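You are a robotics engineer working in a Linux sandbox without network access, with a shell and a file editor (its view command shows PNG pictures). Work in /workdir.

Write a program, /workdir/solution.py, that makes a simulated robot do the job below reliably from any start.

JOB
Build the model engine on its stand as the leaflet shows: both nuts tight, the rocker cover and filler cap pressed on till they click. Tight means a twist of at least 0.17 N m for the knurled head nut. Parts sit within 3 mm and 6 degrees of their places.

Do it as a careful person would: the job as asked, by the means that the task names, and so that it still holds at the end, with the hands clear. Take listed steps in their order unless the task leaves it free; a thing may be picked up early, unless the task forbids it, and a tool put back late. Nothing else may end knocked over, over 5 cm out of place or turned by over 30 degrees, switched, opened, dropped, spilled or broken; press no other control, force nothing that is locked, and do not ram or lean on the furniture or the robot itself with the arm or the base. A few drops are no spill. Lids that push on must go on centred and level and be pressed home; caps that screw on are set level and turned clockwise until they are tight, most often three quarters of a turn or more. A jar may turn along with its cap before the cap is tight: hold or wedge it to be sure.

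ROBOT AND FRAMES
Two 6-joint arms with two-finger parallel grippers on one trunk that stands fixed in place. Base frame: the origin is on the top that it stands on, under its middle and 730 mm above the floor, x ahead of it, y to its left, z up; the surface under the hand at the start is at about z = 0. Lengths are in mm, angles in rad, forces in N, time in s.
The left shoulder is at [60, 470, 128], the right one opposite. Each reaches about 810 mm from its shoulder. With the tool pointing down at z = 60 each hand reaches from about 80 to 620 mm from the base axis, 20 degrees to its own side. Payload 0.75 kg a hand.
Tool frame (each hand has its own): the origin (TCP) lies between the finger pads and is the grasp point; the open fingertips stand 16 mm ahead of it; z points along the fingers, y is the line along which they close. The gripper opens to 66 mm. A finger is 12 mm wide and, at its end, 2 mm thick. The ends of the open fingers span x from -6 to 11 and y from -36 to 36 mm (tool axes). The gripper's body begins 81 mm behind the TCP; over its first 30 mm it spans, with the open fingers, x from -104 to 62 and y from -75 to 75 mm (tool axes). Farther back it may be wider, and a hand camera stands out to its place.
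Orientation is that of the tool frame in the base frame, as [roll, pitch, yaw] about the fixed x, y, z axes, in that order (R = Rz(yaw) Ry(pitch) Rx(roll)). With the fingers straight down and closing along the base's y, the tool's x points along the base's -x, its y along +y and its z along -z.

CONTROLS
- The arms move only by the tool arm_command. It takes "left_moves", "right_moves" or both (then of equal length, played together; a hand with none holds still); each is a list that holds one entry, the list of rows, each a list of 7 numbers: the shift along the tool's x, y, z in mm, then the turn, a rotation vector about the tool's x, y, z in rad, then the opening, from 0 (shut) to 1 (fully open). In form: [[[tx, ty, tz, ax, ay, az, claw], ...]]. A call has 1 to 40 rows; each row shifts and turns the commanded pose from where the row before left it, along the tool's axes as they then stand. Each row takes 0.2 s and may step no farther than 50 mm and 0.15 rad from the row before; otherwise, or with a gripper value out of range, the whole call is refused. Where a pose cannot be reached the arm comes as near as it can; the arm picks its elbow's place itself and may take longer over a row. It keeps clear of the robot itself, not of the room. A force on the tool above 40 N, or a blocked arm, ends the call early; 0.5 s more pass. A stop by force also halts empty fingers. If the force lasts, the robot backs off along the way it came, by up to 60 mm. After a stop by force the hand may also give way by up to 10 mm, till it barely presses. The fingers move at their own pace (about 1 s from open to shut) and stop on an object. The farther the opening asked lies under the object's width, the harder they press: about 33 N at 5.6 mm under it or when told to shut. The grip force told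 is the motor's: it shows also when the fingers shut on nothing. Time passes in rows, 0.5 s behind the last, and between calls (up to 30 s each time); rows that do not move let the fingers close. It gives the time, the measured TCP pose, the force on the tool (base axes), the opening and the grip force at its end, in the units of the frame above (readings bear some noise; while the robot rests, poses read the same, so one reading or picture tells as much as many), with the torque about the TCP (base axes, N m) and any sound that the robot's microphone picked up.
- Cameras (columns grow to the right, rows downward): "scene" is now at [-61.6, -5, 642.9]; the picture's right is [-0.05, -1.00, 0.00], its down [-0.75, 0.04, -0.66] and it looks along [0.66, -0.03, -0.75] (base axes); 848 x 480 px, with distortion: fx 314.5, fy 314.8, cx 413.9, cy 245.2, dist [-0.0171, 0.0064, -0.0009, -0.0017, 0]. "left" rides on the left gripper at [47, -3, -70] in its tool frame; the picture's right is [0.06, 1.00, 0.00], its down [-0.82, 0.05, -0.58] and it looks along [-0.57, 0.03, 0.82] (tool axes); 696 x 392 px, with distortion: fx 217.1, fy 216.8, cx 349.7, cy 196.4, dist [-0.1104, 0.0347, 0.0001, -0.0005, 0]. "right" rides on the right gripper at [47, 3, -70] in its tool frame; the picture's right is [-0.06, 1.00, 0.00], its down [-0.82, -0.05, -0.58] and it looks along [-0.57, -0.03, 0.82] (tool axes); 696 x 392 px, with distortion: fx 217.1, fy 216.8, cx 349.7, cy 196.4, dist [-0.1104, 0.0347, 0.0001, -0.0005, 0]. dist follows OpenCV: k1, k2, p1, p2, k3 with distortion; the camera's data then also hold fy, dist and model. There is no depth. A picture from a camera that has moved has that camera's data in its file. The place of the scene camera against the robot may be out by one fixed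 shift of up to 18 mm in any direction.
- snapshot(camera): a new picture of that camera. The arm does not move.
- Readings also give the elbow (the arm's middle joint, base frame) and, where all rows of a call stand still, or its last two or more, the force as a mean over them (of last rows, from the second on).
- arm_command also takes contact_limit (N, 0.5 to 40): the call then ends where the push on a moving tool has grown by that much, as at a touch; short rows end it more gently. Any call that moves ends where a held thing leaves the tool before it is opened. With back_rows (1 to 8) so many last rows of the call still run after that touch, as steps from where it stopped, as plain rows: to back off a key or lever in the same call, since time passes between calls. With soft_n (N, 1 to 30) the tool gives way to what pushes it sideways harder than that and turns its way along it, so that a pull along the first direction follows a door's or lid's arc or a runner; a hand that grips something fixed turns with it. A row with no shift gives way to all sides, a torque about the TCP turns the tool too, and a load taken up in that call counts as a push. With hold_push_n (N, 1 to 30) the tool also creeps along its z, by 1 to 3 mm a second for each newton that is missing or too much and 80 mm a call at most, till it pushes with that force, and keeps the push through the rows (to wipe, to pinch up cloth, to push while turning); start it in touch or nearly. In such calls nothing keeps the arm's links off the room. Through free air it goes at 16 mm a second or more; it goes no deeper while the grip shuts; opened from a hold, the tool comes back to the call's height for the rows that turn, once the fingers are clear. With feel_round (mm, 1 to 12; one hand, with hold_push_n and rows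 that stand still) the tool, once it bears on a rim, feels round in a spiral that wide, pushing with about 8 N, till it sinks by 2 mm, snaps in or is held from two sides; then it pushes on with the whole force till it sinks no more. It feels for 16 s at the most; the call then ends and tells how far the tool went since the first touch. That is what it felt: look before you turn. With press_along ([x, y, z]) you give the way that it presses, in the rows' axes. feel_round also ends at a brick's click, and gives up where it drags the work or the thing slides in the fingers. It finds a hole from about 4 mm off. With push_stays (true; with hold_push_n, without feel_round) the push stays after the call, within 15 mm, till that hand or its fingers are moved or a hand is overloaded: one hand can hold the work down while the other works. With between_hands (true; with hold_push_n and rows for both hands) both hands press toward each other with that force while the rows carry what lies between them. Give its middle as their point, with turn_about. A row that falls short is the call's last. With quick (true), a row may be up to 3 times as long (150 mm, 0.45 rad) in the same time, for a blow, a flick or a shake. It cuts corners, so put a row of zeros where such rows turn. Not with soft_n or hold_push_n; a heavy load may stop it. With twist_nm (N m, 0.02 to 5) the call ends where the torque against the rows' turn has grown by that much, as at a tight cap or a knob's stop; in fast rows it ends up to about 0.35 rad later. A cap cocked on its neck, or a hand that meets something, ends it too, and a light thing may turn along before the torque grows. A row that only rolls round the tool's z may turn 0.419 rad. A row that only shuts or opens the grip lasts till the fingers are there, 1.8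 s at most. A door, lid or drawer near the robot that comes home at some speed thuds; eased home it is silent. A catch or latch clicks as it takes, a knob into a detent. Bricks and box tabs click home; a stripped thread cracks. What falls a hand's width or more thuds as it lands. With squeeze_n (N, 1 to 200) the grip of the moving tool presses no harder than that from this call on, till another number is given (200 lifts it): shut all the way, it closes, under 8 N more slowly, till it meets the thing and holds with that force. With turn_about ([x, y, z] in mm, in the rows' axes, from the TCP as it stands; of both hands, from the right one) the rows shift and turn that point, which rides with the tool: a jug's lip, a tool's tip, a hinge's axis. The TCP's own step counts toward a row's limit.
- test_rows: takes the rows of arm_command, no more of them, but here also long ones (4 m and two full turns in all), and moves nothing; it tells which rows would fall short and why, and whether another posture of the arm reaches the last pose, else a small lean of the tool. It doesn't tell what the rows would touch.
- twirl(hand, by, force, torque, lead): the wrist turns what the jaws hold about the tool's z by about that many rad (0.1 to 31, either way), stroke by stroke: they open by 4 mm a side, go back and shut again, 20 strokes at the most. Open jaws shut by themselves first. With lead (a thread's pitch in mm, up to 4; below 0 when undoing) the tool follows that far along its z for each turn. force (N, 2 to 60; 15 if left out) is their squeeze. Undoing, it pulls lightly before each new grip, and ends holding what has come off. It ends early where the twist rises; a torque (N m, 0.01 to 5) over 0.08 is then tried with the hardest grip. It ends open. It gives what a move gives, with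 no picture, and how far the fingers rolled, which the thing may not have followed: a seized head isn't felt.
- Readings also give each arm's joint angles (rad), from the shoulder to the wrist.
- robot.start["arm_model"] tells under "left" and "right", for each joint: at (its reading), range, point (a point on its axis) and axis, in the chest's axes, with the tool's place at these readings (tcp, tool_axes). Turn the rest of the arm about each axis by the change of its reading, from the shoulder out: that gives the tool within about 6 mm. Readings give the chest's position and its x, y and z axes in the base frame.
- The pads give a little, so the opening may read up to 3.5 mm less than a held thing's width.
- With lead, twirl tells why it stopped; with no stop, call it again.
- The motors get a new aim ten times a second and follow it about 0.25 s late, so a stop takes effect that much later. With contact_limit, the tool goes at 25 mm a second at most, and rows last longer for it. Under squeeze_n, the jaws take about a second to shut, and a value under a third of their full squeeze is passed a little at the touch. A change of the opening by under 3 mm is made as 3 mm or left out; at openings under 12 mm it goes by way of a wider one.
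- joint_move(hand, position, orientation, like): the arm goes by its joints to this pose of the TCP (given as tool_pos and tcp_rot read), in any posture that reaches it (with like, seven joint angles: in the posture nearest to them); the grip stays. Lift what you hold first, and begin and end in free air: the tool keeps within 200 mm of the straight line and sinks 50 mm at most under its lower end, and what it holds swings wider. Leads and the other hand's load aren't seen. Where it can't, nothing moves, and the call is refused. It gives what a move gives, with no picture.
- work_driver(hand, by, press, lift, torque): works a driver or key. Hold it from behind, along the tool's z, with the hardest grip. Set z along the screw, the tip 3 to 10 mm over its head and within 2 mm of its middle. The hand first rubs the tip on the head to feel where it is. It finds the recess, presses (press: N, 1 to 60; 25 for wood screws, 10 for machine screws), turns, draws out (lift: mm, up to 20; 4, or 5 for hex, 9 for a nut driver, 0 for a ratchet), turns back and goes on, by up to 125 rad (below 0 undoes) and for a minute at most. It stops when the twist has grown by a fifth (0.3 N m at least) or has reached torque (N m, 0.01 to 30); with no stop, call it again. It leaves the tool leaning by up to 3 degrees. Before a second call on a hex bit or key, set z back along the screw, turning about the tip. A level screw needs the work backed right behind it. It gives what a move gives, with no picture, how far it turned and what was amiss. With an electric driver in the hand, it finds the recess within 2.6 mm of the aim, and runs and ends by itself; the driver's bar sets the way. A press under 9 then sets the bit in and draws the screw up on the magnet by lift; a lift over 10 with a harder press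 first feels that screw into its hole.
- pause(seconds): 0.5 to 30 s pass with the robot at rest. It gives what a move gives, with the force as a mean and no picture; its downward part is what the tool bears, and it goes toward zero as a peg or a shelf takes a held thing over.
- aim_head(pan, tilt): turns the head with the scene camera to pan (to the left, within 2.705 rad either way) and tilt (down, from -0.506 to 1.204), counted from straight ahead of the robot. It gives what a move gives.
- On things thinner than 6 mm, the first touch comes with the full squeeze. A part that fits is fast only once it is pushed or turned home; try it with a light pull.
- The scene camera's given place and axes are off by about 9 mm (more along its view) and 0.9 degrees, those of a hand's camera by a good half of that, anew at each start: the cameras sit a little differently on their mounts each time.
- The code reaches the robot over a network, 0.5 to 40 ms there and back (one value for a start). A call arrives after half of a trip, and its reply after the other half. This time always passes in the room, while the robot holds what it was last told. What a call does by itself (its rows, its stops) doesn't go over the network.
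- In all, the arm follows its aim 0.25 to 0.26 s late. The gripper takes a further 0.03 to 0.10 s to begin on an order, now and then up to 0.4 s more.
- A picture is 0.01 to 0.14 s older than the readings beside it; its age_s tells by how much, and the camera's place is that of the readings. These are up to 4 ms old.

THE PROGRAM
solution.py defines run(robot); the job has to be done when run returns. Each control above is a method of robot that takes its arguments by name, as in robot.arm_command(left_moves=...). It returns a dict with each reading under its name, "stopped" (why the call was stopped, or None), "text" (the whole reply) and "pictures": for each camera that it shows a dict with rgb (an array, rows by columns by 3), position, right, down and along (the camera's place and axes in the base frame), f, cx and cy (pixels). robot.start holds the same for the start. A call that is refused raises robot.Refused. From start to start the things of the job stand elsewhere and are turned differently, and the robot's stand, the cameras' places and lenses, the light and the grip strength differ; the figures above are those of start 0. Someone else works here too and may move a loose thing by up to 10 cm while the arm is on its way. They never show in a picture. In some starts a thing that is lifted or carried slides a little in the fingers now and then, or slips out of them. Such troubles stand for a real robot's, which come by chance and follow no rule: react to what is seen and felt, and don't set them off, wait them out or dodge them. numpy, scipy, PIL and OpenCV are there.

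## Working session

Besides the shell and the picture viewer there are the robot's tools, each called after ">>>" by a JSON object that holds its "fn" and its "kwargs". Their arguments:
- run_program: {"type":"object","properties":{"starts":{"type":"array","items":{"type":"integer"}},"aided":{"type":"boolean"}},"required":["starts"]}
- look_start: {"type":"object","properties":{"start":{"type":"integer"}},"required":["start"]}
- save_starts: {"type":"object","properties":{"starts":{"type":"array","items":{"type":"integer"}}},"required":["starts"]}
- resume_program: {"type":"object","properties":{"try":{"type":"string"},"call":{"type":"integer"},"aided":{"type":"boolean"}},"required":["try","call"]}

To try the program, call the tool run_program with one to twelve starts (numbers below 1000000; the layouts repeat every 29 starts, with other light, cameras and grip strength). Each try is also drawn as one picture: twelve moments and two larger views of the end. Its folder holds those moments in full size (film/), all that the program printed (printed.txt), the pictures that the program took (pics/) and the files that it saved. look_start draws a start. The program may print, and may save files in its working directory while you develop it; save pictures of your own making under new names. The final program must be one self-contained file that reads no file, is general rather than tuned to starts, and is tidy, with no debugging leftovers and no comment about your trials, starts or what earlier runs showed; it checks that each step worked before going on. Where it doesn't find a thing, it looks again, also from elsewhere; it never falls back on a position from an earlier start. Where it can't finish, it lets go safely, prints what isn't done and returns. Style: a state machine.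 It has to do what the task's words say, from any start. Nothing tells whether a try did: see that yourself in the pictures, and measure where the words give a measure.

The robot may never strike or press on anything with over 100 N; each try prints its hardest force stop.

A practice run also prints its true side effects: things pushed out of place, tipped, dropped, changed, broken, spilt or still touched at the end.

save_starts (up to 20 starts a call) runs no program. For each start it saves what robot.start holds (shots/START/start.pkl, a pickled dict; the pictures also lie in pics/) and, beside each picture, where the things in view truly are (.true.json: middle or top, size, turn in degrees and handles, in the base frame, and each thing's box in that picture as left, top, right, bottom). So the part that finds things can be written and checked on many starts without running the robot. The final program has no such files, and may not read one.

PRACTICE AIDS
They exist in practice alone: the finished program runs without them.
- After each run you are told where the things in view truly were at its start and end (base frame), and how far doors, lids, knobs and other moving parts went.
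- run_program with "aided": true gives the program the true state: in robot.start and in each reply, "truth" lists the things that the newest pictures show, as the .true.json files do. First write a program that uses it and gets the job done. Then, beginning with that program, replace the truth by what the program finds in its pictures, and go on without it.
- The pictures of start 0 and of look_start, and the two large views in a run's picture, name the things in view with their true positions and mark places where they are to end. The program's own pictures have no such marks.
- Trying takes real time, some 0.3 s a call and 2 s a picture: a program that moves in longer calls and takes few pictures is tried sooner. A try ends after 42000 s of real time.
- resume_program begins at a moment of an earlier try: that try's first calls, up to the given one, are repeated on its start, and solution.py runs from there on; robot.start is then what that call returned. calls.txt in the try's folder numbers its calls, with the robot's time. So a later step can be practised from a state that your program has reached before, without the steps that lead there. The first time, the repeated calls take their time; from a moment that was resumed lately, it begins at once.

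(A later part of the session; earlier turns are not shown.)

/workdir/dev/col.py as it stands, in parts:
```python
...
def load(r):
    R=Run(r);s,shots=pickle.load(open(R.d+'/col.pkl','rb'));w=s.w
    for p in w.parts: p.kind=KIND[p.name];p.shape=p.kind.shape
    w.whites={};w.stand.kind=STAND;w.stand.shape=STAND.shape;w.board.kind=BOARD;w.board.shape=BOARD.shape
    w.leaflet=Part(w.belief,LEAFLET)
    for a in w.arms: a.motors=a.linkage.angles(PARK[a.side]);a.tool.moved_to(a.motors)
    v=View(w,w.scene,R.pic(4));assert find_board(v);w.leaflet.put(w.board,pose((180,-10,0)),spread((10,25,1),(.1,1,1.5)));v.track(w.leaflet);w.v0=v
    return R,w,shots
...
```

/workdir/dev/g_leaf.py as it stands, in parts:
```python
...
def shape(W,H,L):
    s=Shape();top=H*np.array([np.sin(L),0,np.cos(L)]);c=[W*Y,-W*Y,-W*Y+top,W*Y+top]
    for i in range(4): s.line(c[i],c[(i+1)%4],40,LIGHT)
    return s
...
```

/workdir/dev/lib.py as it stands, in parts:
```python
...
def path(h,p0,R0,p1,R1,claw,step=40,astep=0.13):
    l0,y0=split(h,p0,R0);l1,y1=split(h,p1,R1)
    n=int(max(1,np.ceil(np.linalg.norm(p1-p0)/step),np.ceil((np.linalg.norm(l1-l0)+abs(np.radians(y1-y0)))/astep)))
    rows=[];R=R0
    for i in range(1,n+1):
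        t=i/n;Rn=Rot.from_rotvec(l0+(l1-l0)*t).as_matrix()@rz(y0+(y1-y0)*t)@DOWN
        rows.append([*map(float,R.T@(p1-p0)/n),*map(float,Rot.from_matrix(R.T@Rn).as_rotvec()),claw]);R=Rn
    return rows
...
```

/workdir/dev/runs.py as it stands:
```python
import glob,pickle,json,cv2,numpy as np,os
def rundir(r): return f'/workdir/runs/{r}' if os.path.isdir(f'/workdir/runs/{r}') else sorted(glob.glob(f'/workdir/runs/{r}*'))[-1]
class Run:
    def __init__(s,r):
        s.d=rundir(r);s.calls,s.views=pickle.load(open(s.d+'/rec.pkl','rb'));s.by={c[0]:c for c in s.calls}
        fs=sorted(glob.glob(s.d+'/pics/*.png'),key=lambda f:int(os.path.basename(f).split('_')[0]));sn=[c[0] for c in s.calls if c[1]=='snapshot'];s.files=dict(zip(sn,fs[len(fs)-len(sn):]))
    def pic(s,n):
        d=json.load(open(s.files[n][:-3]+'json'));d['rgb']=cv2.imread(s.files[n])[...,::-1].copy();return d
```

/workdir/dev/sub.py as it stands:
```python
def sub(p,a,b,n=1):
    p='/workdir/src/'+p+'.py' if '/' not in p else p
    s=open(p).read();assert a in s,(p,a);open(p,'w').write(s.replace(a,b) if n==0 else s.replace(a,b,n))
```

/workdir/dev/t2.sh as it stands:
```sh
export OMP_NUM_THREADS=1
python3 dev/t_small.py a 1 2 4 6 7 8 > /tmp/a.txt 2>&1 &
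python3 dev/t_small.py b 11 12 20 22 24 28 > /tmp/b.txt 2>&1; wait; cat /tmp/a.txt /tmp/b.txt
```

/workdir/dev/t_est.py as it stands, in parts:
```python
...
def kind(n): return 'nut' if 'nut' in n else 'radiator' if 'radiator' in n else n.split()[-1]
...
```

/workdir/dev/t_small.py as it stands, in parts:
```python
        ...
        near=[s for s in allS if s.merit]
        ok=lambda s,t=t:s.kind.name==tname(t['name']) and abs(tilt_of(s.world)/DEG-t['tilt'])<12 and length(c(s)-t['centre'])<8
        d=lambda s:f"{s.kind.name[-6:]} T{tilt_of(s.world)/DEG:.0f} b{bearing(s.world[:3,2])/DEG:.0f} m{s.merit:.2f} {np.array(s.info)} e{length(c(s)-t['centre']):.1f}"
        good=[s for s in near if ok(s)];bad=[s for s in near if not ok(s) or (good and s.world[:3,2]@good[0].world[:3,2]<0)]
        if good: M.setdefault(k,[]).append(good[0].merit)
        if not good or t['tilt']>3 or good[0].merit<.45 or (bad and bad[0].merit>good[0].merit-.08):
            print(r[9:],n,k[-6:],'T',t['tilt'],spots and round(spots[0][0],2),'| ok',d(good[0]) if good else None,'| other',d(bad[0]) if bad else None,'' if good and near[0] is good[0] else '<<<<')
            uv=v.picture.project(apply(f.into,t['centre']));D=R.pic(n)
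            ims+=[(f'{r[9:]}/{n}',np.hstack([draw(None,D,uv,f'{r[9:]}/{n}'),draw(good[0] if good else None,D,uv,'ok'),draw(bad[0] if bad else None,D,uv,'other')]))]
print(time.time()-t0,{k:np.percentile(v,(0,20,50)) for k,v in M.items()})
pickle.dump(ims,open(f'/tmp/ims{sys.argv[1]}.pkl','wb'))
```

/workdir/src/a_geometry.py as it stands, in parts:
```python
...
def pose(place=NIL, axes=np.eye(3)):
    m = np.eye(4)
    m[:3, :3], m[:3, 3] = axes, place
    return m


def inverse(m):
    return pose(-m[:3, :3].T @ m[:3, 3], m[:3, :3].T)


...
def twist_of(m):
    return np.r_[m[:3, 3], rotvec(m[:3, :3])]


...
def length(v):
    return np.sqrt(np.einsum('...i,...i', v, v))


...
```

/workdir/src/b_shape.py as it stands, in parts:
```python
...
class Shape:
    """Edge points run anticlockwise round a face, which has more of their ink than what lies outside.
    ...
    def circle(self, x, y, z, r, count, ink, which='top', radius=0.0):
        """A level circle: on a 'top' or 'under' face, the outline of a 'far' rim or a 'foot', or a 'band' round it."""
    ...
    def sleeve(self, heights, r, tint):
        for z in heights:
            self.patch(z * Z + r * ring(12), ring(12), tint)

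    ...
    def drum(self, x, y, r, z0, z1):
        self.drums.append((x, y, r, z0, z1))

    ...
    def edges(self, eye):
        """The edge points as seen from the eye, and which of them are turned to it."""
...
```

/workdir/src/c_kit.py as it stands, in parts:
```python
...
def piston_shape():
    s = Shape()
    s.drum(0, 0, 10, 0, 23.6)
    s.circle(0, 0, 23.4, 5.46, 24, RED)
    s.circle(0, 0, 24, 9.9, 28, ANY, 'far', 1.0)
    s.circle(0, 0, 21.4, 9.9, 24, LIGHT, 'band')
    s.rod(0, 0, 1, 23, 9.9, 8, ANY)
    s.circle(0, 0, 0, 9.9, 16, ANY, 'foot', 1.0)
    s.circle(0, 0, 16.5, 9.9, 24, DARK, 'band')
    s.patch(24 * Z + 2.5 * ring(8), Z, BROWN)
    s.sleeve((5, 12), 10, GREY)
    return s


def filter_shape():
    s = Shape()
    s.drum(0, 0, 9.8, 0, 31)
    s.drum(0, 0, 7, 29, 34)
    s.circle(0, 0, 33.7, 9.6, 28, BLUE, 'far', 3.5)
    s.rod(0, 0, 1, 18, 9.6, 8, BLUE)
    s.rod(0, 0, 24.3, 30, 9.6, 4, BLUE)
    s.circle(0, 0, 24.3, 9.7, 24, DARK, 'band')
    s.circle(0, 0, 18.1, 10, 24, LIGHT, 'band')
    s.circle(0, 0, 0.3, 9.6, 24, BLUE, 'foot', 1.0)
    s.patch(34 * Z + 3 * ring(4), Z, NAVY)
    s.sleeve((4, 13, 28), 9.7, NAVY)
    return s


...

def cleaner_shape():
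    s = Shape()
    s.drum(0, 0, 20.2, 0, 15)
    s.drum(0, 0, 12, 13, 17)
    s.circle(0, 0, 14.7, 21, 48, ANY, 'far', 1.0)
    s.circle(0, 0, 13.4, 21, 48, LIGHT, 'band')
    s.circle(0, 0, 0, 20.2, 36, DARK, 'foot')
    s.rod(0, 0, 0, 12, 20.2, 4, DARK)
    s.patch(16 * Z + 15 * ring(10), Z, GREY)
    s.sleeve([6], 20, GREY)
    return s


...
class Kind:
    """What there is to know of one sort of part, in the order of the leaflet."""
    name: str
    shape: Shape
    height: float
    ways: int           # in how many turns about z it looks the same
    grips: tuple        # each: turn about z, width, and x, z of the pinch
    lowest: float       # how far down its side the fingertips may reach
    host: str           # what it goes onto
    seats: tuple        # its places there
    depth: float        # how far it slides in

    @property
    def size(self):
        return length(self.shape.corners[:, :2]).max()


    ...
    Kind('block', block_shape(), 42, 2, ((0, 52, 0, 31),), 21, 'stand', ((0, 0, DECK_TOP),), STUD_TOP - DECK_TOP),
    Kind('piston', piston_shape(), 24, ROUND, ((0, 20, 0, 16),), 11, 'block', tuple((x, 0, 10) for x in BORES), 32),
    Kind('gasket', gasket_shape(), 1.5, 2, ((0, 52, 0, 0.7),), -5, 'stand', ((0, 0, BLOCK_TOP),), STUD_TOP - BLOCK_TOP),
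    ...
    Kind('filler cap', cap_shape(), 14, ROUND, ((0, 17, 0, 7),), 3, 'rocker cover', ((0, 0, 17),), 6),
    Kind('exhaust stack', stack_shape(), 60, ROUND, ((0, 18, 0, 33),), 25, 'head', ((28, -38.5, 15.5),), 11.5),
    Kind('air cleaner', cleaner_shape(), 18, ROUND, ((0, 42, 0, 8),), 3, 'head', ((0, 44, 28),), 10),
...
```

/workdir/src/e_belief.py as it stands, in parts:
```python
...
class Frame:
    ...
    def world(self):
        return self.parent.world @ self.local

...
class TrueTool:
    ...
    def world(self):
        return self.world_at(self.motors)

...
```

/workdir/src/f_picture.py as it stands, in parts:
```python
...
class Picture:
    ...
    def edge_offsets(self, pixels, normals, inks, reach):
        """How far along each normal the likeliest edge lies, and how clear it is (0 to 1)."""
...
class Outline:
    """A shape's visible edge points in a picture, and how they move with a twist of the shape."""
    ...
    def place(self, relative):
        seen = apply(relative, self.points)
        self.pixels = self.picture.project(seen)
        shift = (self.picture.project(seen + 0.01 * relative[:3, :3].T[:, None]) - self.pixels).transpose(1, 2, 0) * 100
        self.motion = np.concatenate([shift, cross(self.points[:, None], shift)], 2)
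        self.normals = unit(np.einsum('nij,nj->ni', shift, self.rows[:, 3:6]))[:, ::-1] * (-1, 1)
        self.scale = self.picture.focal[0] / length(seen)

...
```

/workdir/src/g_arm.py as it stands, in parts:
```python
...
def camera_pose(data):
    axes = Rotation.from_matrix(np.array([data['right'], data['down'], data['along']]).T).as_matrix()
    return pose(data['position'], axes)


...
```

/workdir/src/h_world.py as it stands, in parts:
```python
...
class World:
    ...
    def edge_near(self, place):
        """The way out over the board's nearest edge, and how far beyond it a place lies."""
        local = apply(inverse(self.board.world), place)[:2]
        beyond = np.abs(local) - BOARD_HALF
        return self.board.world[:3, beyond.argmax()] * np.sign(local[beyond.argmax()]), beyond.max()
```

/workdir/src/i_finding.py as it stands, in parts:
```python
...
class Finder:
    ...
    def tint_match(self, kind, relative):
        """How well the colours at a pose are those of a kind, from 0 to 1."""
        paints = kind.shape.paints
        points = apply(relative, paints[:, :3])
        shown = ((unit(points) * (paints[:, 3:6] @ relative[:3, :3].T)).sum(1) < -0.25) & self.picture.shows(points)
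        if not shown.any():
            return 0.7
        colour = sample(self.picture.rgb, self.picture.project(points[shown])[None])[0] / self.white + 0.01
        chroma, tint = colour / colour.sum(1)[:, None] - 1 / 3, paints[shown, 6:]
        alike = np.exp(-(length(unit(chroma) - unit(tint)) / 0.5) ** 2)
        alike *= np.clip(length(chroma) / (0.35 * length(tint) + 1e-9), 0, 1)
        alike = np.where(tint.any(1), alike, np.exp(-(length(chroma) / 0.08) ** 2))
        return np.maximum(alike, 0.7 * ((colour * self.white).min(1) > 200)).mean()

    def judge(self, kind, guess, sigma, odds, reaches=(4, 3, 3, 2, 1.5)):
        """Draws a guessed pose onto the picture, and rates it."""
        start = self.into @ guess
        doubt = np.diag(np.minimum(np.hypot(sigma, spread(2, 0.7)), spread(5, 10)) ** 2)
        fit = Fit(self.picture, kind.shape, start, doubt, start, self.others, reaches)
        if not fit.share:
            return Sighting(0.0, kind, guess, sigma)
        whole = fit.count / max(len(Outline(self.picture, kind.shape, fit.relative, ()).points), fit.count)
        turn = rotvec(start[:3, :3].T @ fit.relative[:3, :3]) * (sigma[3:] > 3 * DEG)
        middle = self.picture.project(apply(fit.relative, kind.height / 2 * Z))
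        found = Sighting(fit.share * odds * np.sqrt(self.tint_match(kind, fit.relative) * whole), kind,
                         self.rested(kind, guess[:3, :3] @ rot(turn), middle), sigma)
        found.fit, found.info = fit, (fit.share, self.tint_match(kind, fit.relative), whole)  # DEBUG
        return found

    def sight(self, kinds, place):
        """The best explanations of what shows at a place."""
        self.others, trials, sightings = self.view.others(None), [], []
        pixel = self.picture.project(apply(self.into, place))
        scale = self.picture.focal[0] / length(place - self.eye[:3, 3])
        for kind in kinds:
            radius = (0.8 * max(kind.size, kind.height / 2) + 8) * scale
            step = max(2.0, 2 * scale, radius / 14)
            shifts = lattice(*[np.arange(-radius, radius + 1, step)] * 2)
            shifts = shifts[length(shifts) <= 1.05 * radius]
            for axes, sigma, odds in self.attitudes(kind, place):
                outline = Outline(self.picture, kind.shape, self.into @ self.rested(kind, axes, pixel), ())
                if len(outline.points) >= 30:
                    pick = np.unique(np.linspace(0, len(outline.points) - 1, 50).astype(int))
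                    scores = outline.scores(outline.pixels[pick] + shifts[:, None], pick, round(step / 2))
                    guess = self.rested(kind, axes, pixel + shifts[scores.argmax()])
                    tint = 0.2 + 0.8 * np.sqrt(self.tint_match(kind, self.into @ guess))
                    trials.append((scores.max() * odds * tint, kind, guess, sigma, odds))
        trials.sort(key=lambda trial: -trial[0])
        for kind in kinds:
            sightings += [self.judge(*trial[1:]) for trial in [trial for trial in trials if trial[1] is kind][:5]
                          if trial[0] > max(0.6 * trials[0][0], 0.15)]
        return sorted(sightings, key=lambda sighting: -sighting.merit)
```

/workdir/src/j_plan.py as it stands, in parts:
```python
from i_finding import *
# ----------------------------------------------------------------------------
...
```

View /workdir/pics/a.png

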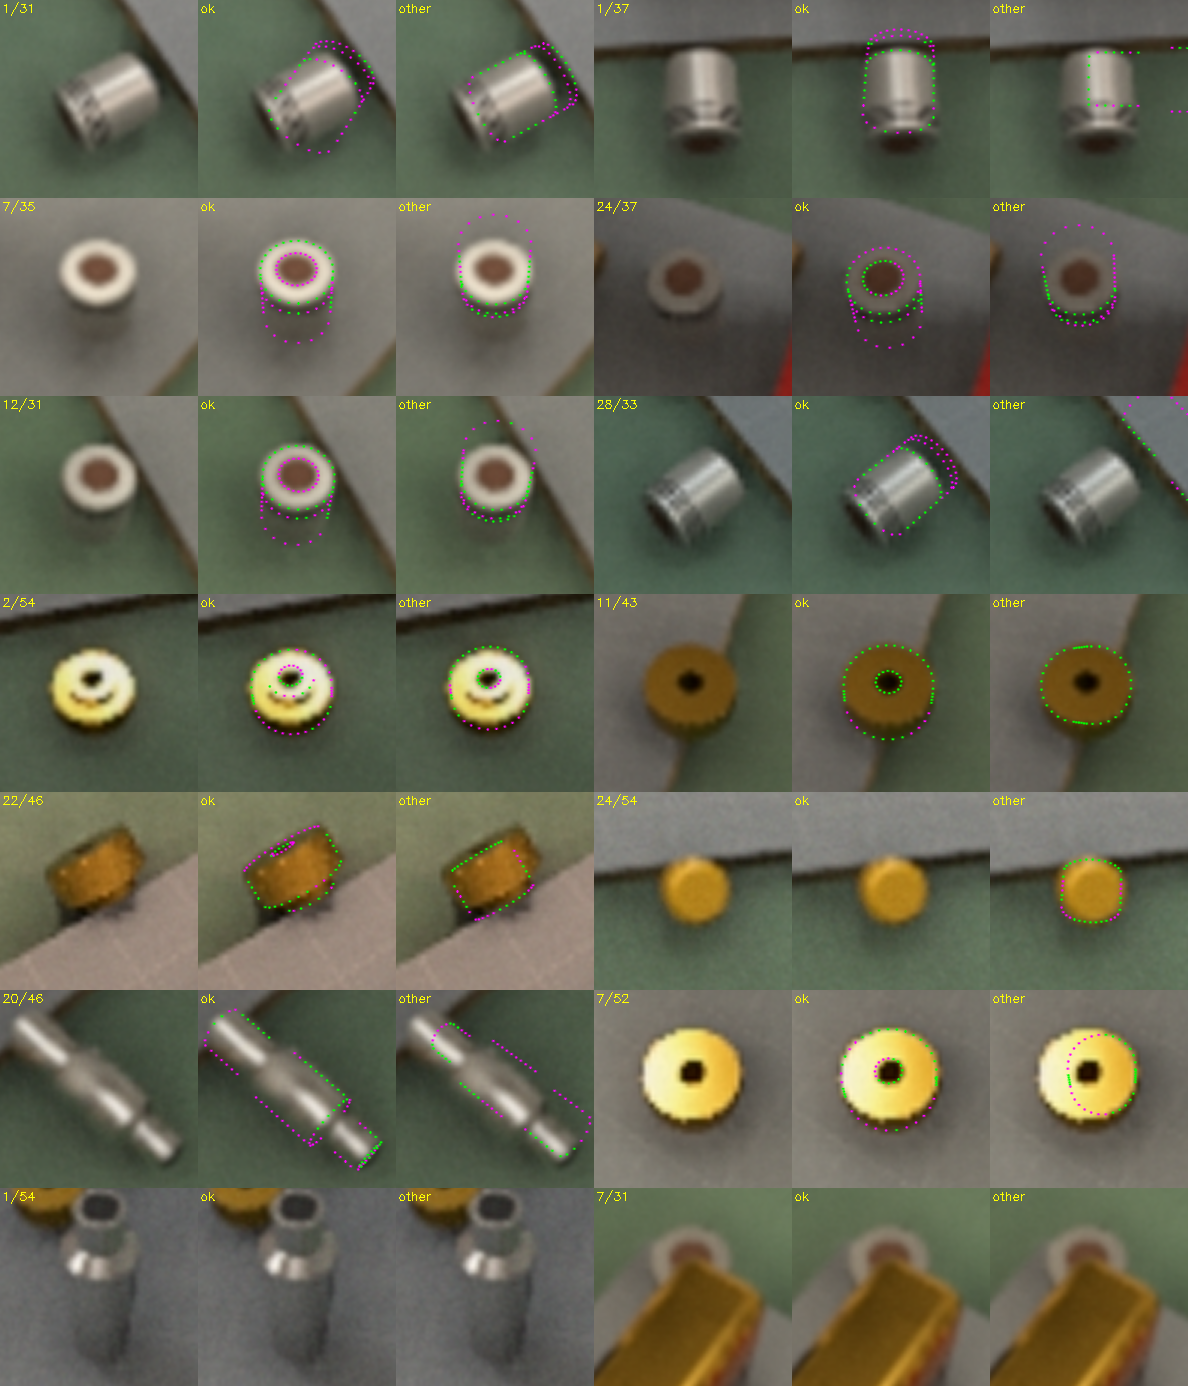

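```bash
cd /workdir; python3 - <<'E'
import sys;sys.path[:0]=['dev']
from sub import sub
sub('c_kit','s.circle(0, 0, 23.4, 5.46, 24, RED)','s.circle(0, 0, 23.4, 5.46, 24, DARK)')
sub('c_kit','''def filter_shape():''','''def lying_piston_shape():
    """Polished faces that stand upright mirror the table, so a fallen part shows other edges."""
    s = Shape()
    s.drum(0, 0, 9, 0, 23.6)
    s.rod(0, 0, 0, 23, 9.3, 14, LIGHT)
    s.circle(0, 0, 0.5, 9.5, 32, LIGHT, 'band')
    s.circle(0, 0, 16.5, 9.5, 20, DARK, 'band')
    s.circle(0, 0, 23.5, 9.5, 32, DARK, 'band')
    s.circle(0, 0, 23.8, 5.46, 16, NOT_GREEN)
    s.sleeve((5, 12), 10, GREY)
    return s


def filter_shape():''')
sub('c_kit','''def cleaner_shape():''','''def lying_stack_shape():
    s = Shape()
    s.drum(0, 0, 5, 0, 60)
    for low, high, r in ((0, 16, 6.5), (21, 45, 8), (50, 60, 5)):
        s.rod(0, 0, low, high, r, (high - low) // 2, LIGHT)
    s.circle(0, 0, 0, 7, 20, LIGHT, 'band')
    s.circle(0, 0, 60, 5.5, 20, DARK, 'band')
    s.sleeve((8, 28, 38, 55), 5.5, GREY)
    return s


def cleaner_shape():''')
sub('c_kit','''    depth: float        # how far it slides in
''','''    depth: float        # how far it slides in
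    lying: Shape = None

    def shape_at(self, world):
        return self.lying if self.lying and abs(world[2, 2]) < 0.7 else self.shape
''')
sub('c_kit',"for x in BORES), 32),","for x in BORES), 32,\n         lying_piston_shape()),")
sub('c_kit',"((28, -38.5, 15.5),), 11.5),","((28, -38.5, 15.5),), 11.5,\n         lying_stack_shape()),")
sub('i_finding','''        start = self.into @ guess
''','''        start, shape = self.into @ guess, kind.shape_at(guess)
''')
sub('i_finding','Fit(self.picture, kind.shape, start','Fit(self.picture, shape, start')
sub('i_finding','Outline(self.picture, kind.shape, fit.relative','Outline(self.picture, shape, fit.relative')
sub('i_finding','Outline(self.picture, kind.shape, self.into','Outline(self.picture, kind.shape_at(axes), self.into')
sub('i_finding','paints = kind.shape.paints','paints = kind.shape_at(self.eye @ relative).paints')
sub('dev/t_small.py',"        if good: M.setdefault(k,[]).append(good[0].merit)","""        if good:
            M.setdefault(k,[]).append(good[0].merit);F=good[0].fit;o=F.outline;o.place(F.relative);off,cl=v.picture.edge_offsets(o.pixels,o.normals,o.inks,2.5)
            for e in np.unique(o.rows[:,14]):
                m=o.rows[:,14]==e;q=o.rows[m][0];EDGE.setdefault((k,t['tilt']//60,int(e),round(o.rows[m][:,2].mean()) if not q[5] else 'rod',round(length(q[:2])+q[12],1)),[]).append(((off[m]*cl[m]).sum()/(cl[m].sum()+1e-6)/o.scale.mean(),cl[m].mean(),F.hits[m].mean(),m.sum()))""")
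sub('dev/t_small.py',"M={};","M={};EDGE={};")
sub('dev/t_small.py',"pickle.dump(ims","pickle.dump(EDGE,open(f'/tmp/edge{sys.argv[1]}.pkl','wb'));pickle.dump(ims")
sub('dev/t_small.py',"and length(c(s)-t['centre'])<8","and length(c(s)-t['centre'])<8 and (not 20<t['tilt']<100 or s.world[:3,2]@w.edge_near(np.array(t['centre']))[0]>0)")
E
cat > dev/t_edge.py <<'E'
import pickle,sys,numpy as np
E={}
for x in 'ab':
    for k,v in pickle.load(open(f'/tmp/edge{x}.pkl','rb')).items(): E.setdefault(k,[]).extend(v)
for k in sorted(E,key=lambda k:k[:3]):
    v=np.array(E[k])
    if any(a in k[0] for a in sys.argv[1:]): print(*k,'n',len(v),'off %.2f+-%.2f clear %.2f hit %.2f pts %.0f'%(np.median(v[:,0]),v[:,0].std(),*v[:,1:].mean(0)))
E
bash dev/t2.sh | grep -E "^[0-9]+ [0-9]+ +(piston|stack)|Error|line"; python3 dev/t_edge.py piston stack nut
```

```text
1 31 piston T 90 0.61 | ok piston T90 b93 m0.47 [0.53 0.85 1.  ] e2.0 | other piston T90 b-87 m0.48 [0.6  0.84 1.  ] e2.1 <<<<
1 33 piston T 90 0.35 | ok piston T90 b93 m0.56 [0.62 0.84 1.  ] e2.5 | other  stack T90 b-177 m0.21 [0.27 0.79 1.  ] e40.7 
1 35 piston T 90 0.57 | ok piston T90 b89 m0.65 [0.72 0.84 1.  ] e2.4 | other piston T90 b-92 m0.51 [0.63 0.84 1.  ] e2.3 
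1 37 piston T 90 0.6 | ok piston T90 b87 m0.41 [0.52 0.63 1.  ] e3.1 | other piston T90 b-92 m0.43 [0.62 0.62 1.  ] e3.2 <<<<
1 54  stack T 0 [] | ok None | other None <<<<
2 42  stack T 0 0.42 | ok None | other er cap T0 b0 m0.50 [0.52 0.91 1.  ] e55.0 <<<<
6 31 piston T 90 0.49 | ok piston T90 b90 m0.52 [0.64 0.85 0.81] e0.9 | other piston T90 b-89 m0.46 [0.57 0.84 1.  ] e1.3 
6 33 piston T 90 0.28 | ok piston T90 b90 m0.62 [0.67 0.9  1.  ] e1.1 | other piston T90 b-92 m0.34 [0.41 0.9  1.  ] e7.1 
6 35 piston T 90 0.28 | ok piston T90 b-1 m0.62 [0.66 0.91 1.  ] e1.5 | other None 
6 37 piston T 90 0.41 | ok piston T90 b-1 m0.47 [0.64 0.55 1.  ] e1.9 | other piston T90 b-101 m0.24 [0.35 0.59 1.  ] e2.6 
7 31 piston T 0 [] | ok None | other None <<<<
11 31 piston T 90 0.52 | ok piston T90 b81 m0.65 [0.82 0.67 1.  ] e2.2 | other piston T90 b-100 m0.52 [0.72 0.67 1.  ] e2.1 
11 33 piston T 90 0.45 | ok piston T90 b77 m0.52 [0.66 0.65 1.  ] e2.5 | other piston T90 b-2 m0.31 [0.43 0.66 1.  ] e4.0 
12 40 piston T 90 0.36 | ok piston T90 b-179 m0.63 [0.75 0.91 0.8 ] e0.9 | other piston T90 b2 m0.52 [0.62 0.9  1.  ] e0.7 
12 42 piston T 90 0.37 | ok piston T90 b175 m0.55 [0.6  0.86 1.  ] e1.7 | other piston T90 b4 m0.28 [0.34 0.87 1.  ] e1.4 
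20 31 piston T 0 0.59 | ok piston T0 b0 m0.42 [0.75 0.34 0.95] e0.9 | other piston T180 b0 m0.35 [0.48 0.66 1.  ] e9.0 
20 39 piston T 0 0.51 | ok None | other er cap T0 b0 m0.95 [0.97 0.97 1.  ] e36.9 <<<<
20 46  stack T 90 0.36 | ok  stack T90 b-178 m0.32 [0.34 0.91 0.99] e2.6 | other  stack T90 b-1 m0.32 [0.38 0.91 1.  ] e4.0 <<<<
20 48  stack T 90 0.33 | ok  stack T90 b180 m0.42 [0.51 0.88 1.  ] e1.8 | other  stack T90 b167 m0.35 [0.42 0.89 1.  ] e10.0 
24 37 piston T 0 0.28 | ok piston T0 b0 m0.42 [0.52 0.67 1.  ] e1.5 | other piston T180 b0 m0.33 [0.42 0.73 1.  ] e7.4 
28 33 piston T 90 0.56 | ok piston T90 b100 m0.56 [0.6  0.92 1.  ] e1.1 | other piston T90 b-80 m0.59 [0.7  0.91 1.  ] e1.1 <<<<
28 35 piston T 90 0.3 | ok piston T90 b102 m0.52 [0.57 0.87 1.  ] e1.4 | other  stack T90 b-175 m0.25 [0.28 1.   1.  ] e41.6 
28 46  stack T 0 0.64 | ok  stack T0 b0 m0.61 [0.62 0.98 0.99] e2.4 | other  cover T0 b0 m0.79 [0.79 1.   1.  ] e78.7 <<<<
exhaust stack 0 0 60 4.1 n 9 off -0.05+-0.17 clear 1.00 hit 0.86 pts 18
exhaust stack 0 18 60 5.6 n 9 off -0.94+-0.59 clear 1.00 hit 0.57 pts 10
exhaust stack 0 54 rod 5.6 n 9 off -0.26+-0.46 clear 0.81 hit 0.45 pts 4
exhaust stack 0 58 rod 5.6 n 9 off -0.46+-0.33 clear 0.86 hit 0.45 pts 4
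exhaust stack 0 62 rod 8.9 n 9 off -0.06+-0.10 clear 0.82 hit 0.66 pts 10
exhaust stack 0 72 rod 8.9 n 9 off -0.43+-0.30 clear 0.51 hit 0.31 pts 10
exhaust stack 0 82 45 9.0 n 9 off -0.12+-0.12 clear 0.83 hit 0.63 pts 19
exhaust stack 0 106 rod 7.4 n 9 off 0.10+-0.07 clear 0.84 hit 0.82 pts 6
exhaust stack 0 112 rod 7.4 n 9 off 0.22+-0.35 clear 0.33 hit 0.27 pts 6
exhaust stack 0 132 0 7.4 n 9 off 0.03+-0.10 clear 0.79 hit 0.66 pts 6
exhaust stack 1 0 rod 6.5 n 2 off -0.04+-0.12 clear 0.75 hit 0.67 pts 8
exhaust stack 1 8 rod 6.5 n 2 off 0.01+-0.16 clear 0.88 hit 0.62 pts 8
exhaust stack 1 16 rod 8.0 n 2 off -0.79+-0.21 clear 0.75 hit 0.24 pts 12
exhaust stack 1 28 rod 8.0 n 2 off -1.00+-0.11 clear 0.84 hit 0.31 pts 12
exhaust stack 1 40 rod 5.0 n 2 off 0.01+-0.05 clear 1.00 hit 0.92 pts 5
exhaust stack 1 45 rod 5.0 n 2 off -1.44+-1.44 clear 0.20 hit 0.00 pts 5
exhaust stack 1 50 0 7.0 n 2 off -0.20+-0.19 clear 0.68 hit 0.55 pts 10
exhaust stack 1 70 60 5.5 n 2 off -1.33+-1.41 clear 0.46 hit 0.26 pts 10
nut 0 0 14 11.2 n 24 off 0.08+-0.17 clear 0.93 hit 0.85 pts 18
nut 0 64 14 3.2 n 24 off -0.34+-0.29 clear 1.00 hit 0.71 pts 16
nut 0 80 rod 11.3 n 24 off -0.00+-0.22 clear 1.00 hit 0.90 pts 4
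nut 0 84 rod 11.3 n 24 off 0.08+-0.24 clear 1.00 hit 0.90 pts 4
nut 0 116 4 11.2 n 24 off -0.76+-0.49 clear 0.78 hit 0.40 pts 12
nut 0 160 0 6.5 n 2 off 0.46+-0.13 clear 0.99 hit 0.60 pts 8
nut 3 32 14 11.2 n 2 off -1.84+-0.26 clear 0.81 hit 0.12 pts 14
nut 3 80 rod 11.3 n 2 off 0.40+-0.39 clear 1.00 hit 0.98 pts 4
nut 3 84 rod 11.3 n 2 off 0.36+-0.25 clear 1.00 hit 0.69 pts 4
nut 3 88 4 11.2 n 2 off 0.34+-0.26 clear 0.93 hit 0.74 pts 16
nut 3 144 0 3.2 n 2 off -0.59+-0.15 clear 1.00 hit 0.61 pts 16
nut 3 160 0 6.5 n 2 off -0.41+-0.03 clear 0.91 hit 0.66 pts 7
piston 0 0 23 5.5 n 39 off -0.04+-0.10 clear 1.00 hit 0.94 pts 24
piston 0 24 23 9.9 n 39 off -0.03+-0.08 clear 0.93 hit 0.88 pts 16
piston 0 80 21 9.9 n 39 off -0.28+-0.18 clear 1.00 hit 0.79 pts 10
piston 0 104 rod 9.9 n 39 off -0.51+-0.29 clear 0.87 hit 0.50 pts 8
piston 0 112 rod 9.9 n 39 off -0.64+-0.27 clear 0.84 hit 0.40 pts 8
piston 0 136 1 9.9 n 39 off 0.15+-0.51 clear 0.43 hit 0.37 pts 7
piston 0 152 16 9.9 n 39 off 0.69+-0.19 clear 0.83 hit 0.40 pts 10
piston 1 0 rod 9.3 n 14 off -0.19+-0.34 clear 0.79 hit 0.58 pts 14
piston 1 14 rod 9.3 n 14 off -0.14+-0.19 clear 0.83 hit 0.62 pts 14
piston 1 28 0 9.5 n 14 off 0.06+-0.21 clear 0.89 hit 0.75 pts 14
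piston 1 60 16 9.5 n 14 off 0.12+-0.23 clear 0.96 hit 0.71 pts 9
piston 1 80 24 9.5 n 14 off -0.20+-0.10 clear 0.79 hit 0.71 pts 14
piston 1 112 24 5.5 n 3 off -1.82+-0.99 clear 0.04 hit 0.00 pts 16
```

```bash
cd /workdir
ls runs | tr '\n' ' '; cat > /tmp/c.py <<'E'
import sys;sys.path[:0]=['/workdir/dev','/workdir/src']
from mech import *
from runs import Run
for r in sys.argv[1:]:
    R=Run(r);last=None;M={};D=[]
    for n,name,k,rep,t,dt in R.calls:
        if name!='snapshot':
            if 'left_tool_pos' in rep: last=rep
        elif k['camera']!='scene' and last:
            s=k['camera'];d=json.load(open(R.files[n][:-3]+'json')) if 0 else R.pic(n)
            T=pose(last[s+'_tool_pos'],Rotation.from_euler('xyz',last[s+'_tcp_rot']).as_matrix());m=inverse(T)@camera_pose(d);M.setdefault(s,m);D.append(twist_of(m@inverse(M[s]))*(1,1,1,57,57,57))
    np.set_printoptions(precision=2);print(r,len(D),np.std(D,0),np.abs(D).max(0),{k:v for k,v in d.items() if k!='rgb'})
E
python3 /tmp/c.py 016_start1 012 2>&1 | tail -5
```

```text
002_start1 004_start26 005_start26 006_start2 006_start21 006_start5 007_start8 007_start9 008_start26 009_start10 010_start0 011_start0 012_start0 012_start13 013_start13 014_start0 015_start13 016_start1 016_start11 016_start12 016_start2 016_start20 016_start22 016_start24 016_start28 016_start4 016_start6 016_start7 016_start8 016_start1 25 [0.18 0.12 0.27 0.06 0.07 0.04] [0.4  0.27 0.77 0.17 0.19 0.1 ] {'position': [405.8, -453.1, 172.0], 'right': [0.0274, 0.9996, 0.0127], 'down': [0.8253, -0.0297, 0.564], 'along': [0.5641, -0.005, -0.8257], 'f': 217.1, 'cx': 349.7, 'cy': 196.4, 'fy': 216.8, 'dist': [-0.1104, 0.0347, 0.0001, -0.0005, 0], 'model': 'radial', 'age_s': 0.044}
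012 147 [0.22 0.21 0.2  0.1  0.08 0.04] [0.56 0.61 0.64 0.26 0.22 0.11] {'position': [218.9, -119.0, 261.9], 'right': [-0.9746, -0.2241, -0.0068], 'down': [-0.1932, 0.8243, 0.5321], 'along': [-0.1137, 0.5199, -0.8466], 'f': 217.1, 'cx': 349.7, 'cy': 196.4, 'fy': 216.8, 'dist': [-0.1104, 0.0347, 0.0001, -0.0005, 0], 'model': 'radial', 'age_s': 0.032}
```

```bash
cd /workdir; grep -E "tight|hard|stop|fwd|down|shut" runs/014_start0/log.txt | cut -c1-170 | awk 'NR<=26 || (NR<64 && NR%2==0)'; grep -E "press|width" runs/012_start0/log.txt | cut -c1-120 | head -30; cat dev/x_jit.py | head -20
```

```text
   width 54.9 32.3 64.8
   press 8 [ 1.   0.3 -2.3 -0.1 -0.2  0. ] [ 1.  -8.7  4.9]
  [59] pressed look diator:89,0.82,0.2 stand:259,0.56,0.3
   width 51.7 33.2 101.0
   width 18.5 32.9 140.2
   width 18.5 33.1 166.8
   width 18.5 33.2 199.0
   width 18.1 33.2 230.2
   width 51.8 9.6 259.3
   width 32.8 32.7 303.4
   press 8 [-0.1 -0.1  0.3  0.6 -0.3  0. ] [ 0.8  0.2 14. ]
   press 16 [ 0.1 -0.6 -0.1  0.5 -0.4 -0.1] [ 0.7 -0.6 20.7]
   press 28 [ 0.2 -0.6 -0.1  0.5 -0.4  0. ] [ 2.5  1.3 29.2]
  [282] pressed look  cover:92,0.79,0.7 head:110,0.62,1.1
   width 16.0 33.1 335.7
   press 8 [ 0.1  1.3  2.  -0.2 -0.4 -0. ] [-1.1 -1.7 14.5]
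   press 16 [-0.2  1.4  0.4 -0.4 -0.5 -0. ] [ 0.5 -1.4 22.4]
   press 28 [-0.2  1.4  0.5 -0.4 -0.5 -0. ] [-3.5 -3.1 28.8]
  [317] pressed look er cap:16,0.88,1.0  cover:59,0.95,0.5 head:176,0.70,0.5
   width 16.5 33.3 367.4
   press 8 [ 0.6 -1.4  0.2 -0.9 -0.2  0. ] [-0.8  0.7 16.6]
  [345] pressed look  stack:55,0.77,0.7 head:66,0.59,3.0
   width 38.4 33.2 394.4
   press 8 [-1.5 10.1  8.2  2.4  1.1  0. ] [-0.9 -1.1 19.8]
  [376] pressed look leaner:45,0.73,0.7  cover:28,0.71,4.6
from harness import *
from j_plan import *
def body(robot,_):
    w=World(robot);a=w.arms[0];T=pose((300,60,130),DOWN);q0=a.linkage.angles(T);a.take_aim(q0);a.send([],3)
    def test(name,f,n=14):
        a.take_aim(q0+.05);a.take_aim(q0);a.send([],3);Q=[a.motors];P=[a.reading[:3,3]];t0=robot.clock
        for i in range(n): a.read(f(i));Q.append(a.motors);P.append(a.reading[:3,3])
        print(name,f'{(robot.clock-t0)/n:.2f}s','step rms',np.diff(P,axis=0).std(0),'q rms',np.diff(Q,axis=0).std(0)*1e3,'lead end',(q0-Q[-1])*1e3,'\n   ',length(np.diff(P,axis=0)))
    cmd=lambda row,**k:robot.arm_command(left_moves=[row],**k)
    test('still',lambda i:cmd([[0,0,0,0,0,0,1]]))
    test('tiny shift',lambda i:cmd([[.01*(-1)**i,0,0,0,0,0,1]]))
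    test('tiny turn',lambda i:cmd([[0,0,0,0,0,.0005*(-1)**i,1]]))
    test('.3 shift',lambda i:cmd([[.3*(-1)**i,0,0,0,0,0,1]]))
    test('.3 there and back',lambda i:cmd([[.3,0,0,0,0,0,1],[-.3,0,0,0,0,0,1]]))
    test('tiny x8',lambda i:cmd([[.01,0,0,0,0,0,1],[-.01,0,0,0,0,0,1]]*4))
    test('up10 and back',lambda i:cmd([[0,0,-10,0,0,0,1],[0,0,0,0,0,0,1],[0,0,5,0,0,0,1],[0,0,3,0,0,0,1],[0,0,2,0,0,0,1]]))
    test('diag and back',lambda i:cmd([[6,6,-10,0,0,0,1],[0,0,0,0,0,0,1],[-3,-3,5,0,0,0,1],[-2,-2,3,0,0,0,1],[-1,-1,2,0,0,0,1]]))
    test('tiny limit',lambda i:cmd([[.01*(-1)**i,0,0,0,0,0,1]],contact_limit=30))
    test('tiny quick',lambda i:cmd([[.01*(-1)**i,0,0,0,0,0,1]],quick=True))
    test('joint',lambda i:(a.take_aim(q0),a.reply)[1])
```

```bash
cd /workdir; for d in runs/013* runs/014* runs/015*; do echo $d; grep -c tight $d/log.txt; done; grep -E "tight|hard|stop|fwd|down|shut" runs/015_start13/log.txt | cut -c1-170 | awk 'NR<=26 || (NR<64 && NR%2==0)'; grep -B1 heard runs/012_start*/log.txt | cut -c1-150 | head
```

```text
runs/013_start13
0
runs/014_start0
0
runs/015_start13
40
[326] down [ 0.4  1.6 15.4] [-0.1  1.2] q5 -0.458 lead 6 F [0.7 0.  1.2] M [0.0, 0.05, 0.03] w 21.9 33.4 415.1
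[327] down [ 1.6  1.  14.7] [-0.1  1.2] q5 -0.457 lead 6 F [-0.3 -0.7  9.4] M [-0.19, -0.11, 0.02] w 21.9 32.7 416.2
[333] shut [-0.  -0.2 14.5] [-0.2  0. ] q5 -2.702 lead 1 F [-0.8  1.1  1.2] M [-0.06, -0.03, -0.01] w 22.2 8.2 423.6
[334] fwd [ 1.5 -0.9 12.4] [0.2 0. ] q5 2.685 lead 14 F [-1.4 -0.3  0.7] M [0.03, 0.08, 0.03] w 21.1 4.9 429.4
[339] shut [ 1.   0.3 12.5] [ 0.2 -0.1] q5 -2.689 lead 4 F [ 0.3 -0.9  0.6] M [-0.01, -0.04, -0.01] w 21.7 7.4 436.9
[340] fwd [ 1.5  0.  11.7] [0.2 0. ] q5 2.704 lead 12 F [-0.6 -1.3  0.6] M [0.0, 0.09, 0.07] w 21.5 7.1 441.0
[345] shut [ 0.5 -0.2 10.6] [0.3 0.3] q5 -2.698 lead 3 F [-0.4  1.3  4.7] M [-0.08, 0.0, -0.05] w 21.9 7.4 448.6
[346] fwd [ 1.3 -0.9  9.9] [0.3 0.2] q5 2.686 lead 19 F [-0.2  2.6  4.4] M [-0.08, 0.02, 0.06] w 21.9 7.1 453.5
[352] shut [0.5 0.  9.7] [0.3 0.2] q5 -2.684 lead 2 F [1.  0.4 2.8] M [-0.01, -0.07, -0.05] w 22.4 8.9 462.8
[353] fwd [ 1.5 -0.2  9.3] [0.2 0.3] q5 2.710 lead 8 F [-0.6 -1.9  0.9] M [0.06, 0.1, 0.07] w 22.4 9.0 468.1
[359] shut [ 0.1 -0.8  8.3] [0.3 0.2] q5 -2.693 lead 4 F [-0.3  0.8  5.6] M [-0.1, -0.04, -0.06] w 22.4 8.2 477.2
[360] fwd [ 2.9 -3.2  6.1] [ 0.3 -0.2] q5 2.696 lead 15 F [1.  5.3 0.3] M [-0.03, 0.03, 0.08] w 20.9 8.8 482.6
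[366] shut [ 2.1 -1.6  7.8] [ 0.4 -0.1] q5 -2.690 lead 1 F [-1.3  1.1  0.3] M [0.11, 0.03, 0.05] w 21.7 7.0 491.9
[367] fwd [ 3.3 -1.5  7.1] [0.5 0. ] q5 2.700 lead 11 F [-0.9  1.5  1. ] M [0.0, 0.07, 0.07] w 21.5 6.3 495.3
[373] shut [ 2.5 -1.3  7.7] [0.4 0. ] q5 -2.686 lead -1 F [-1.7  1.5  0.8] M [-0.04, 0.05, -0.01] w 22.0 6.7 504.4
[374] fwd [ 3.2 -1.4  6.7] [0.5 0. ] q5 2.698 lead 15 F [-0.3 -0.1  0.6] M [-0.03, 0.06, 0.06] w 21.9 6.1 509.3
[378] hard [ 2.  -0.1  5.2] [0.5 0.2] q5 -2.000 lead -0 F [-0.2  1.2  0.4] M [0.1, 0.02, -0.06] w 20.9 32.9 514.5
[380] tight [ 2. -0.  5.] [0.4 0.3] q5 -1.965 lead 5 F [-0.1 -0.1  0.2] M [0.05, 0.01, 0.09] w 20.7 33.5 515.5
[381] tight [ 2. -0.  5.] [0.4 0.3] q5 -1.926 lead 6 F [-0.8 -1.1  0.7] M [0.23, 0.05, 0.07] w 20.7 32.6 516.2
[382] tight [2.  0.2 5. ] [0.4 0.4] q5 -1.886 lead 6 F [-0.5 -0.1 -0.1] M [0.25, 0.06, 0.1] w 20.7 32.8 516.9
[383] tight [1.9 0.3 5. ] [0.4 0.4] q5 -1.846 lead 6 F [-0.7 -2.4 -0.6] M [0.27, 0.05, 0.14] w 20.7 33.1 517.7
[385] tight [1.8 0.4 5. ] [0.4 0.4] q5 -1.809 lead 9 F [-0.4  0.   5.4] M [0.06, 0.01, 0.13] w 20.7 33.1 518.6
[386] tight [1.9 0.4 5. ] [0.4 0.4] q5 -1.766 lead 6 F [-0.6  0.2  4.9] M [0.18, 0.01, 0.19] w 20.7 32.8 519.3
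[387] tight [1.9 0.4 5. ] [0.4 0.4] q5 -1.729 lead 9 F [-0.6  1.6  4.7] M [0.21, 0.03, 0.18] w 20.7 33.1 520.0
[388] tight [2.  0.4 5. ] [0.3 0.4] q5 -1.684 lead 4 F [-0.7 -0.1  3.8] M [0.18, 0.01, 0.16] w 20.7 32.8 520.8
[390] tight [1.9 0.5 5. ] [0.4 0.4] q5 -1.650 lead 10 F [-1.   0.6  4.1] M [0.18, 0.01, 0.16] w 20.7 33.0 521.7
[392] tight [2.1 0.3 5. ] [0.4 0.4] q5 -1.570 lead 10 F [-0.9  0.7  3.3] M [0.14, 0.02, 0.21] w 20.7 32.8 523.1
[395] tight [1.5 0.8 5.2] [0.3 0.4] q5 -1.489 lead 9 F [0.1 0.5 3.1] M [0.15, 0.08, 0.26] w 20.7 33.1 524.8
[397] tight [1.4 0.8 5.6] [0.2 0.5] q5 -1.414 lead 14 F [-0.7  0.1  2.5] M [0.11, 0.0, 0.32] w 20.7 32.7 526.3
[400] tight [0.7 1.3 5.3] [0.1 0.5] q5 -1.331 lead 11 F [-1.4 -0.8  2.4] M [0.08, 0.08, 0.35] w 20.7 32.9 528.0
[402] tight [0.7 1.4 5.3] [0.1 0.5] q5 -1.264 lead 24 F [1.3 0.8 0.2] M [0.05, -0.05, 0.34] w 21.1 32.8 529.4
[405] tight [0.1 2.3 5.2] [-0.   0.6] q5 -1.169 lead 9 F [-0.9 -0.3  2.8] M [0.15, 0.01, 0.16] w 20.7 33.0 531.1
[407] tight [0.3 2.4 5.2] [0.  0.6] q5 -1.096 lead 16 F [-0.6 -1.1 -0.3] M [0.11, 0.0, 0.27] w 20.9 33.0 532.6
[410] tight [0.4 2.6 5.3] [-0.   0.7] q5 -1.015 lead 15 F [-0.4 -1.5 -0.8] M [0.07, 0.03, 0.28] w 20.9 33.1 534.3
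[412] tight [0.7 2.3 5. ] [0.  0.6] q5 -0.935 lead 15 F [-1.3  0.8  2.3] M [0.07, 0.08, 0.39] w 20.9 32.8 535.8
[415] tight [1.  2.7 4.9] [-0.1  0.7] q5 -0.856 lead 16 F [-1.6  0.   1.6] M [0.07, 0.09, 0.38] w 20.9 33.2 537.6
[417] tight [1.4 3.  4.9] [-0.   0.9] q5 -0.766 lead 6 F [-1.3 -1.1  3.2] M [0.1, -0.02, 0.06] w 20.5 33.4 539.1
[420] tight [1.6 4.5 4.8] [0.2 1.2] q5 -0.686 lead 6 F [-2.2 -2.3  3.7] M [0.07, -0.04, 0.07] w 19.8 33.6 541.0
[422] tight [2.5 4.4 5.1] [0.3 1.1] q5 -0.608 lead 8 F [-2.3 -4.3  7.3] M [0.05, -0.06, 0.25] w 19.4 32.7 542.4
[425] tight [3.1 3.5 5. ] [0.4 0.9] q5 -0.539 lead 19 F [-2.  -0.3  2. ] M [-0.01, -0.07, 0.38] w 19.4 32.8 544.3
[427] tight [3.7 3.4 5. ] [0.4 0.8] q5 -0.461 lead 21 F [-2.2 -2.4 -0.3] M [0.09, -0.1, 0.41] w 19.4 33.3 545.8
runs/012_start0/log.txt-   press 8 [-0.1 -0.1  0.3  0.6 -0.3  0. ] [ 0.8  0.2 14. ]
runs/012_start0/log.txt:  [279] arm_command None {'heard': 'snap'}
--
runs/012_start0/log.txt-   press 8 [ 0.1  1.3  2.  -0.2 -0.4 -0. ] [-1.1 -1.7 14.5]
runs/012_start0/log.txt:  [314] arm_command None {'heard': 'snap'}
--
runs/012_start13/log.txt-   inhand [-0.1 -0.  -0.4 -0.2  0.8  0.1] 32.9 [0.4 0.6 6.6] true [196.0, -34.0, 130.0] [115.0, 145.0] y-167.0 T4 | me [197.9
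runs/012_start13/log.txt:  [291] arm_command None {'heard': 'snap'}
--
runs/012_start13/log.txt-   press 8 [ 0.9  0.   2.4 -0.1  0.5  0. ] [ 0.9  0.8 18.3]
```

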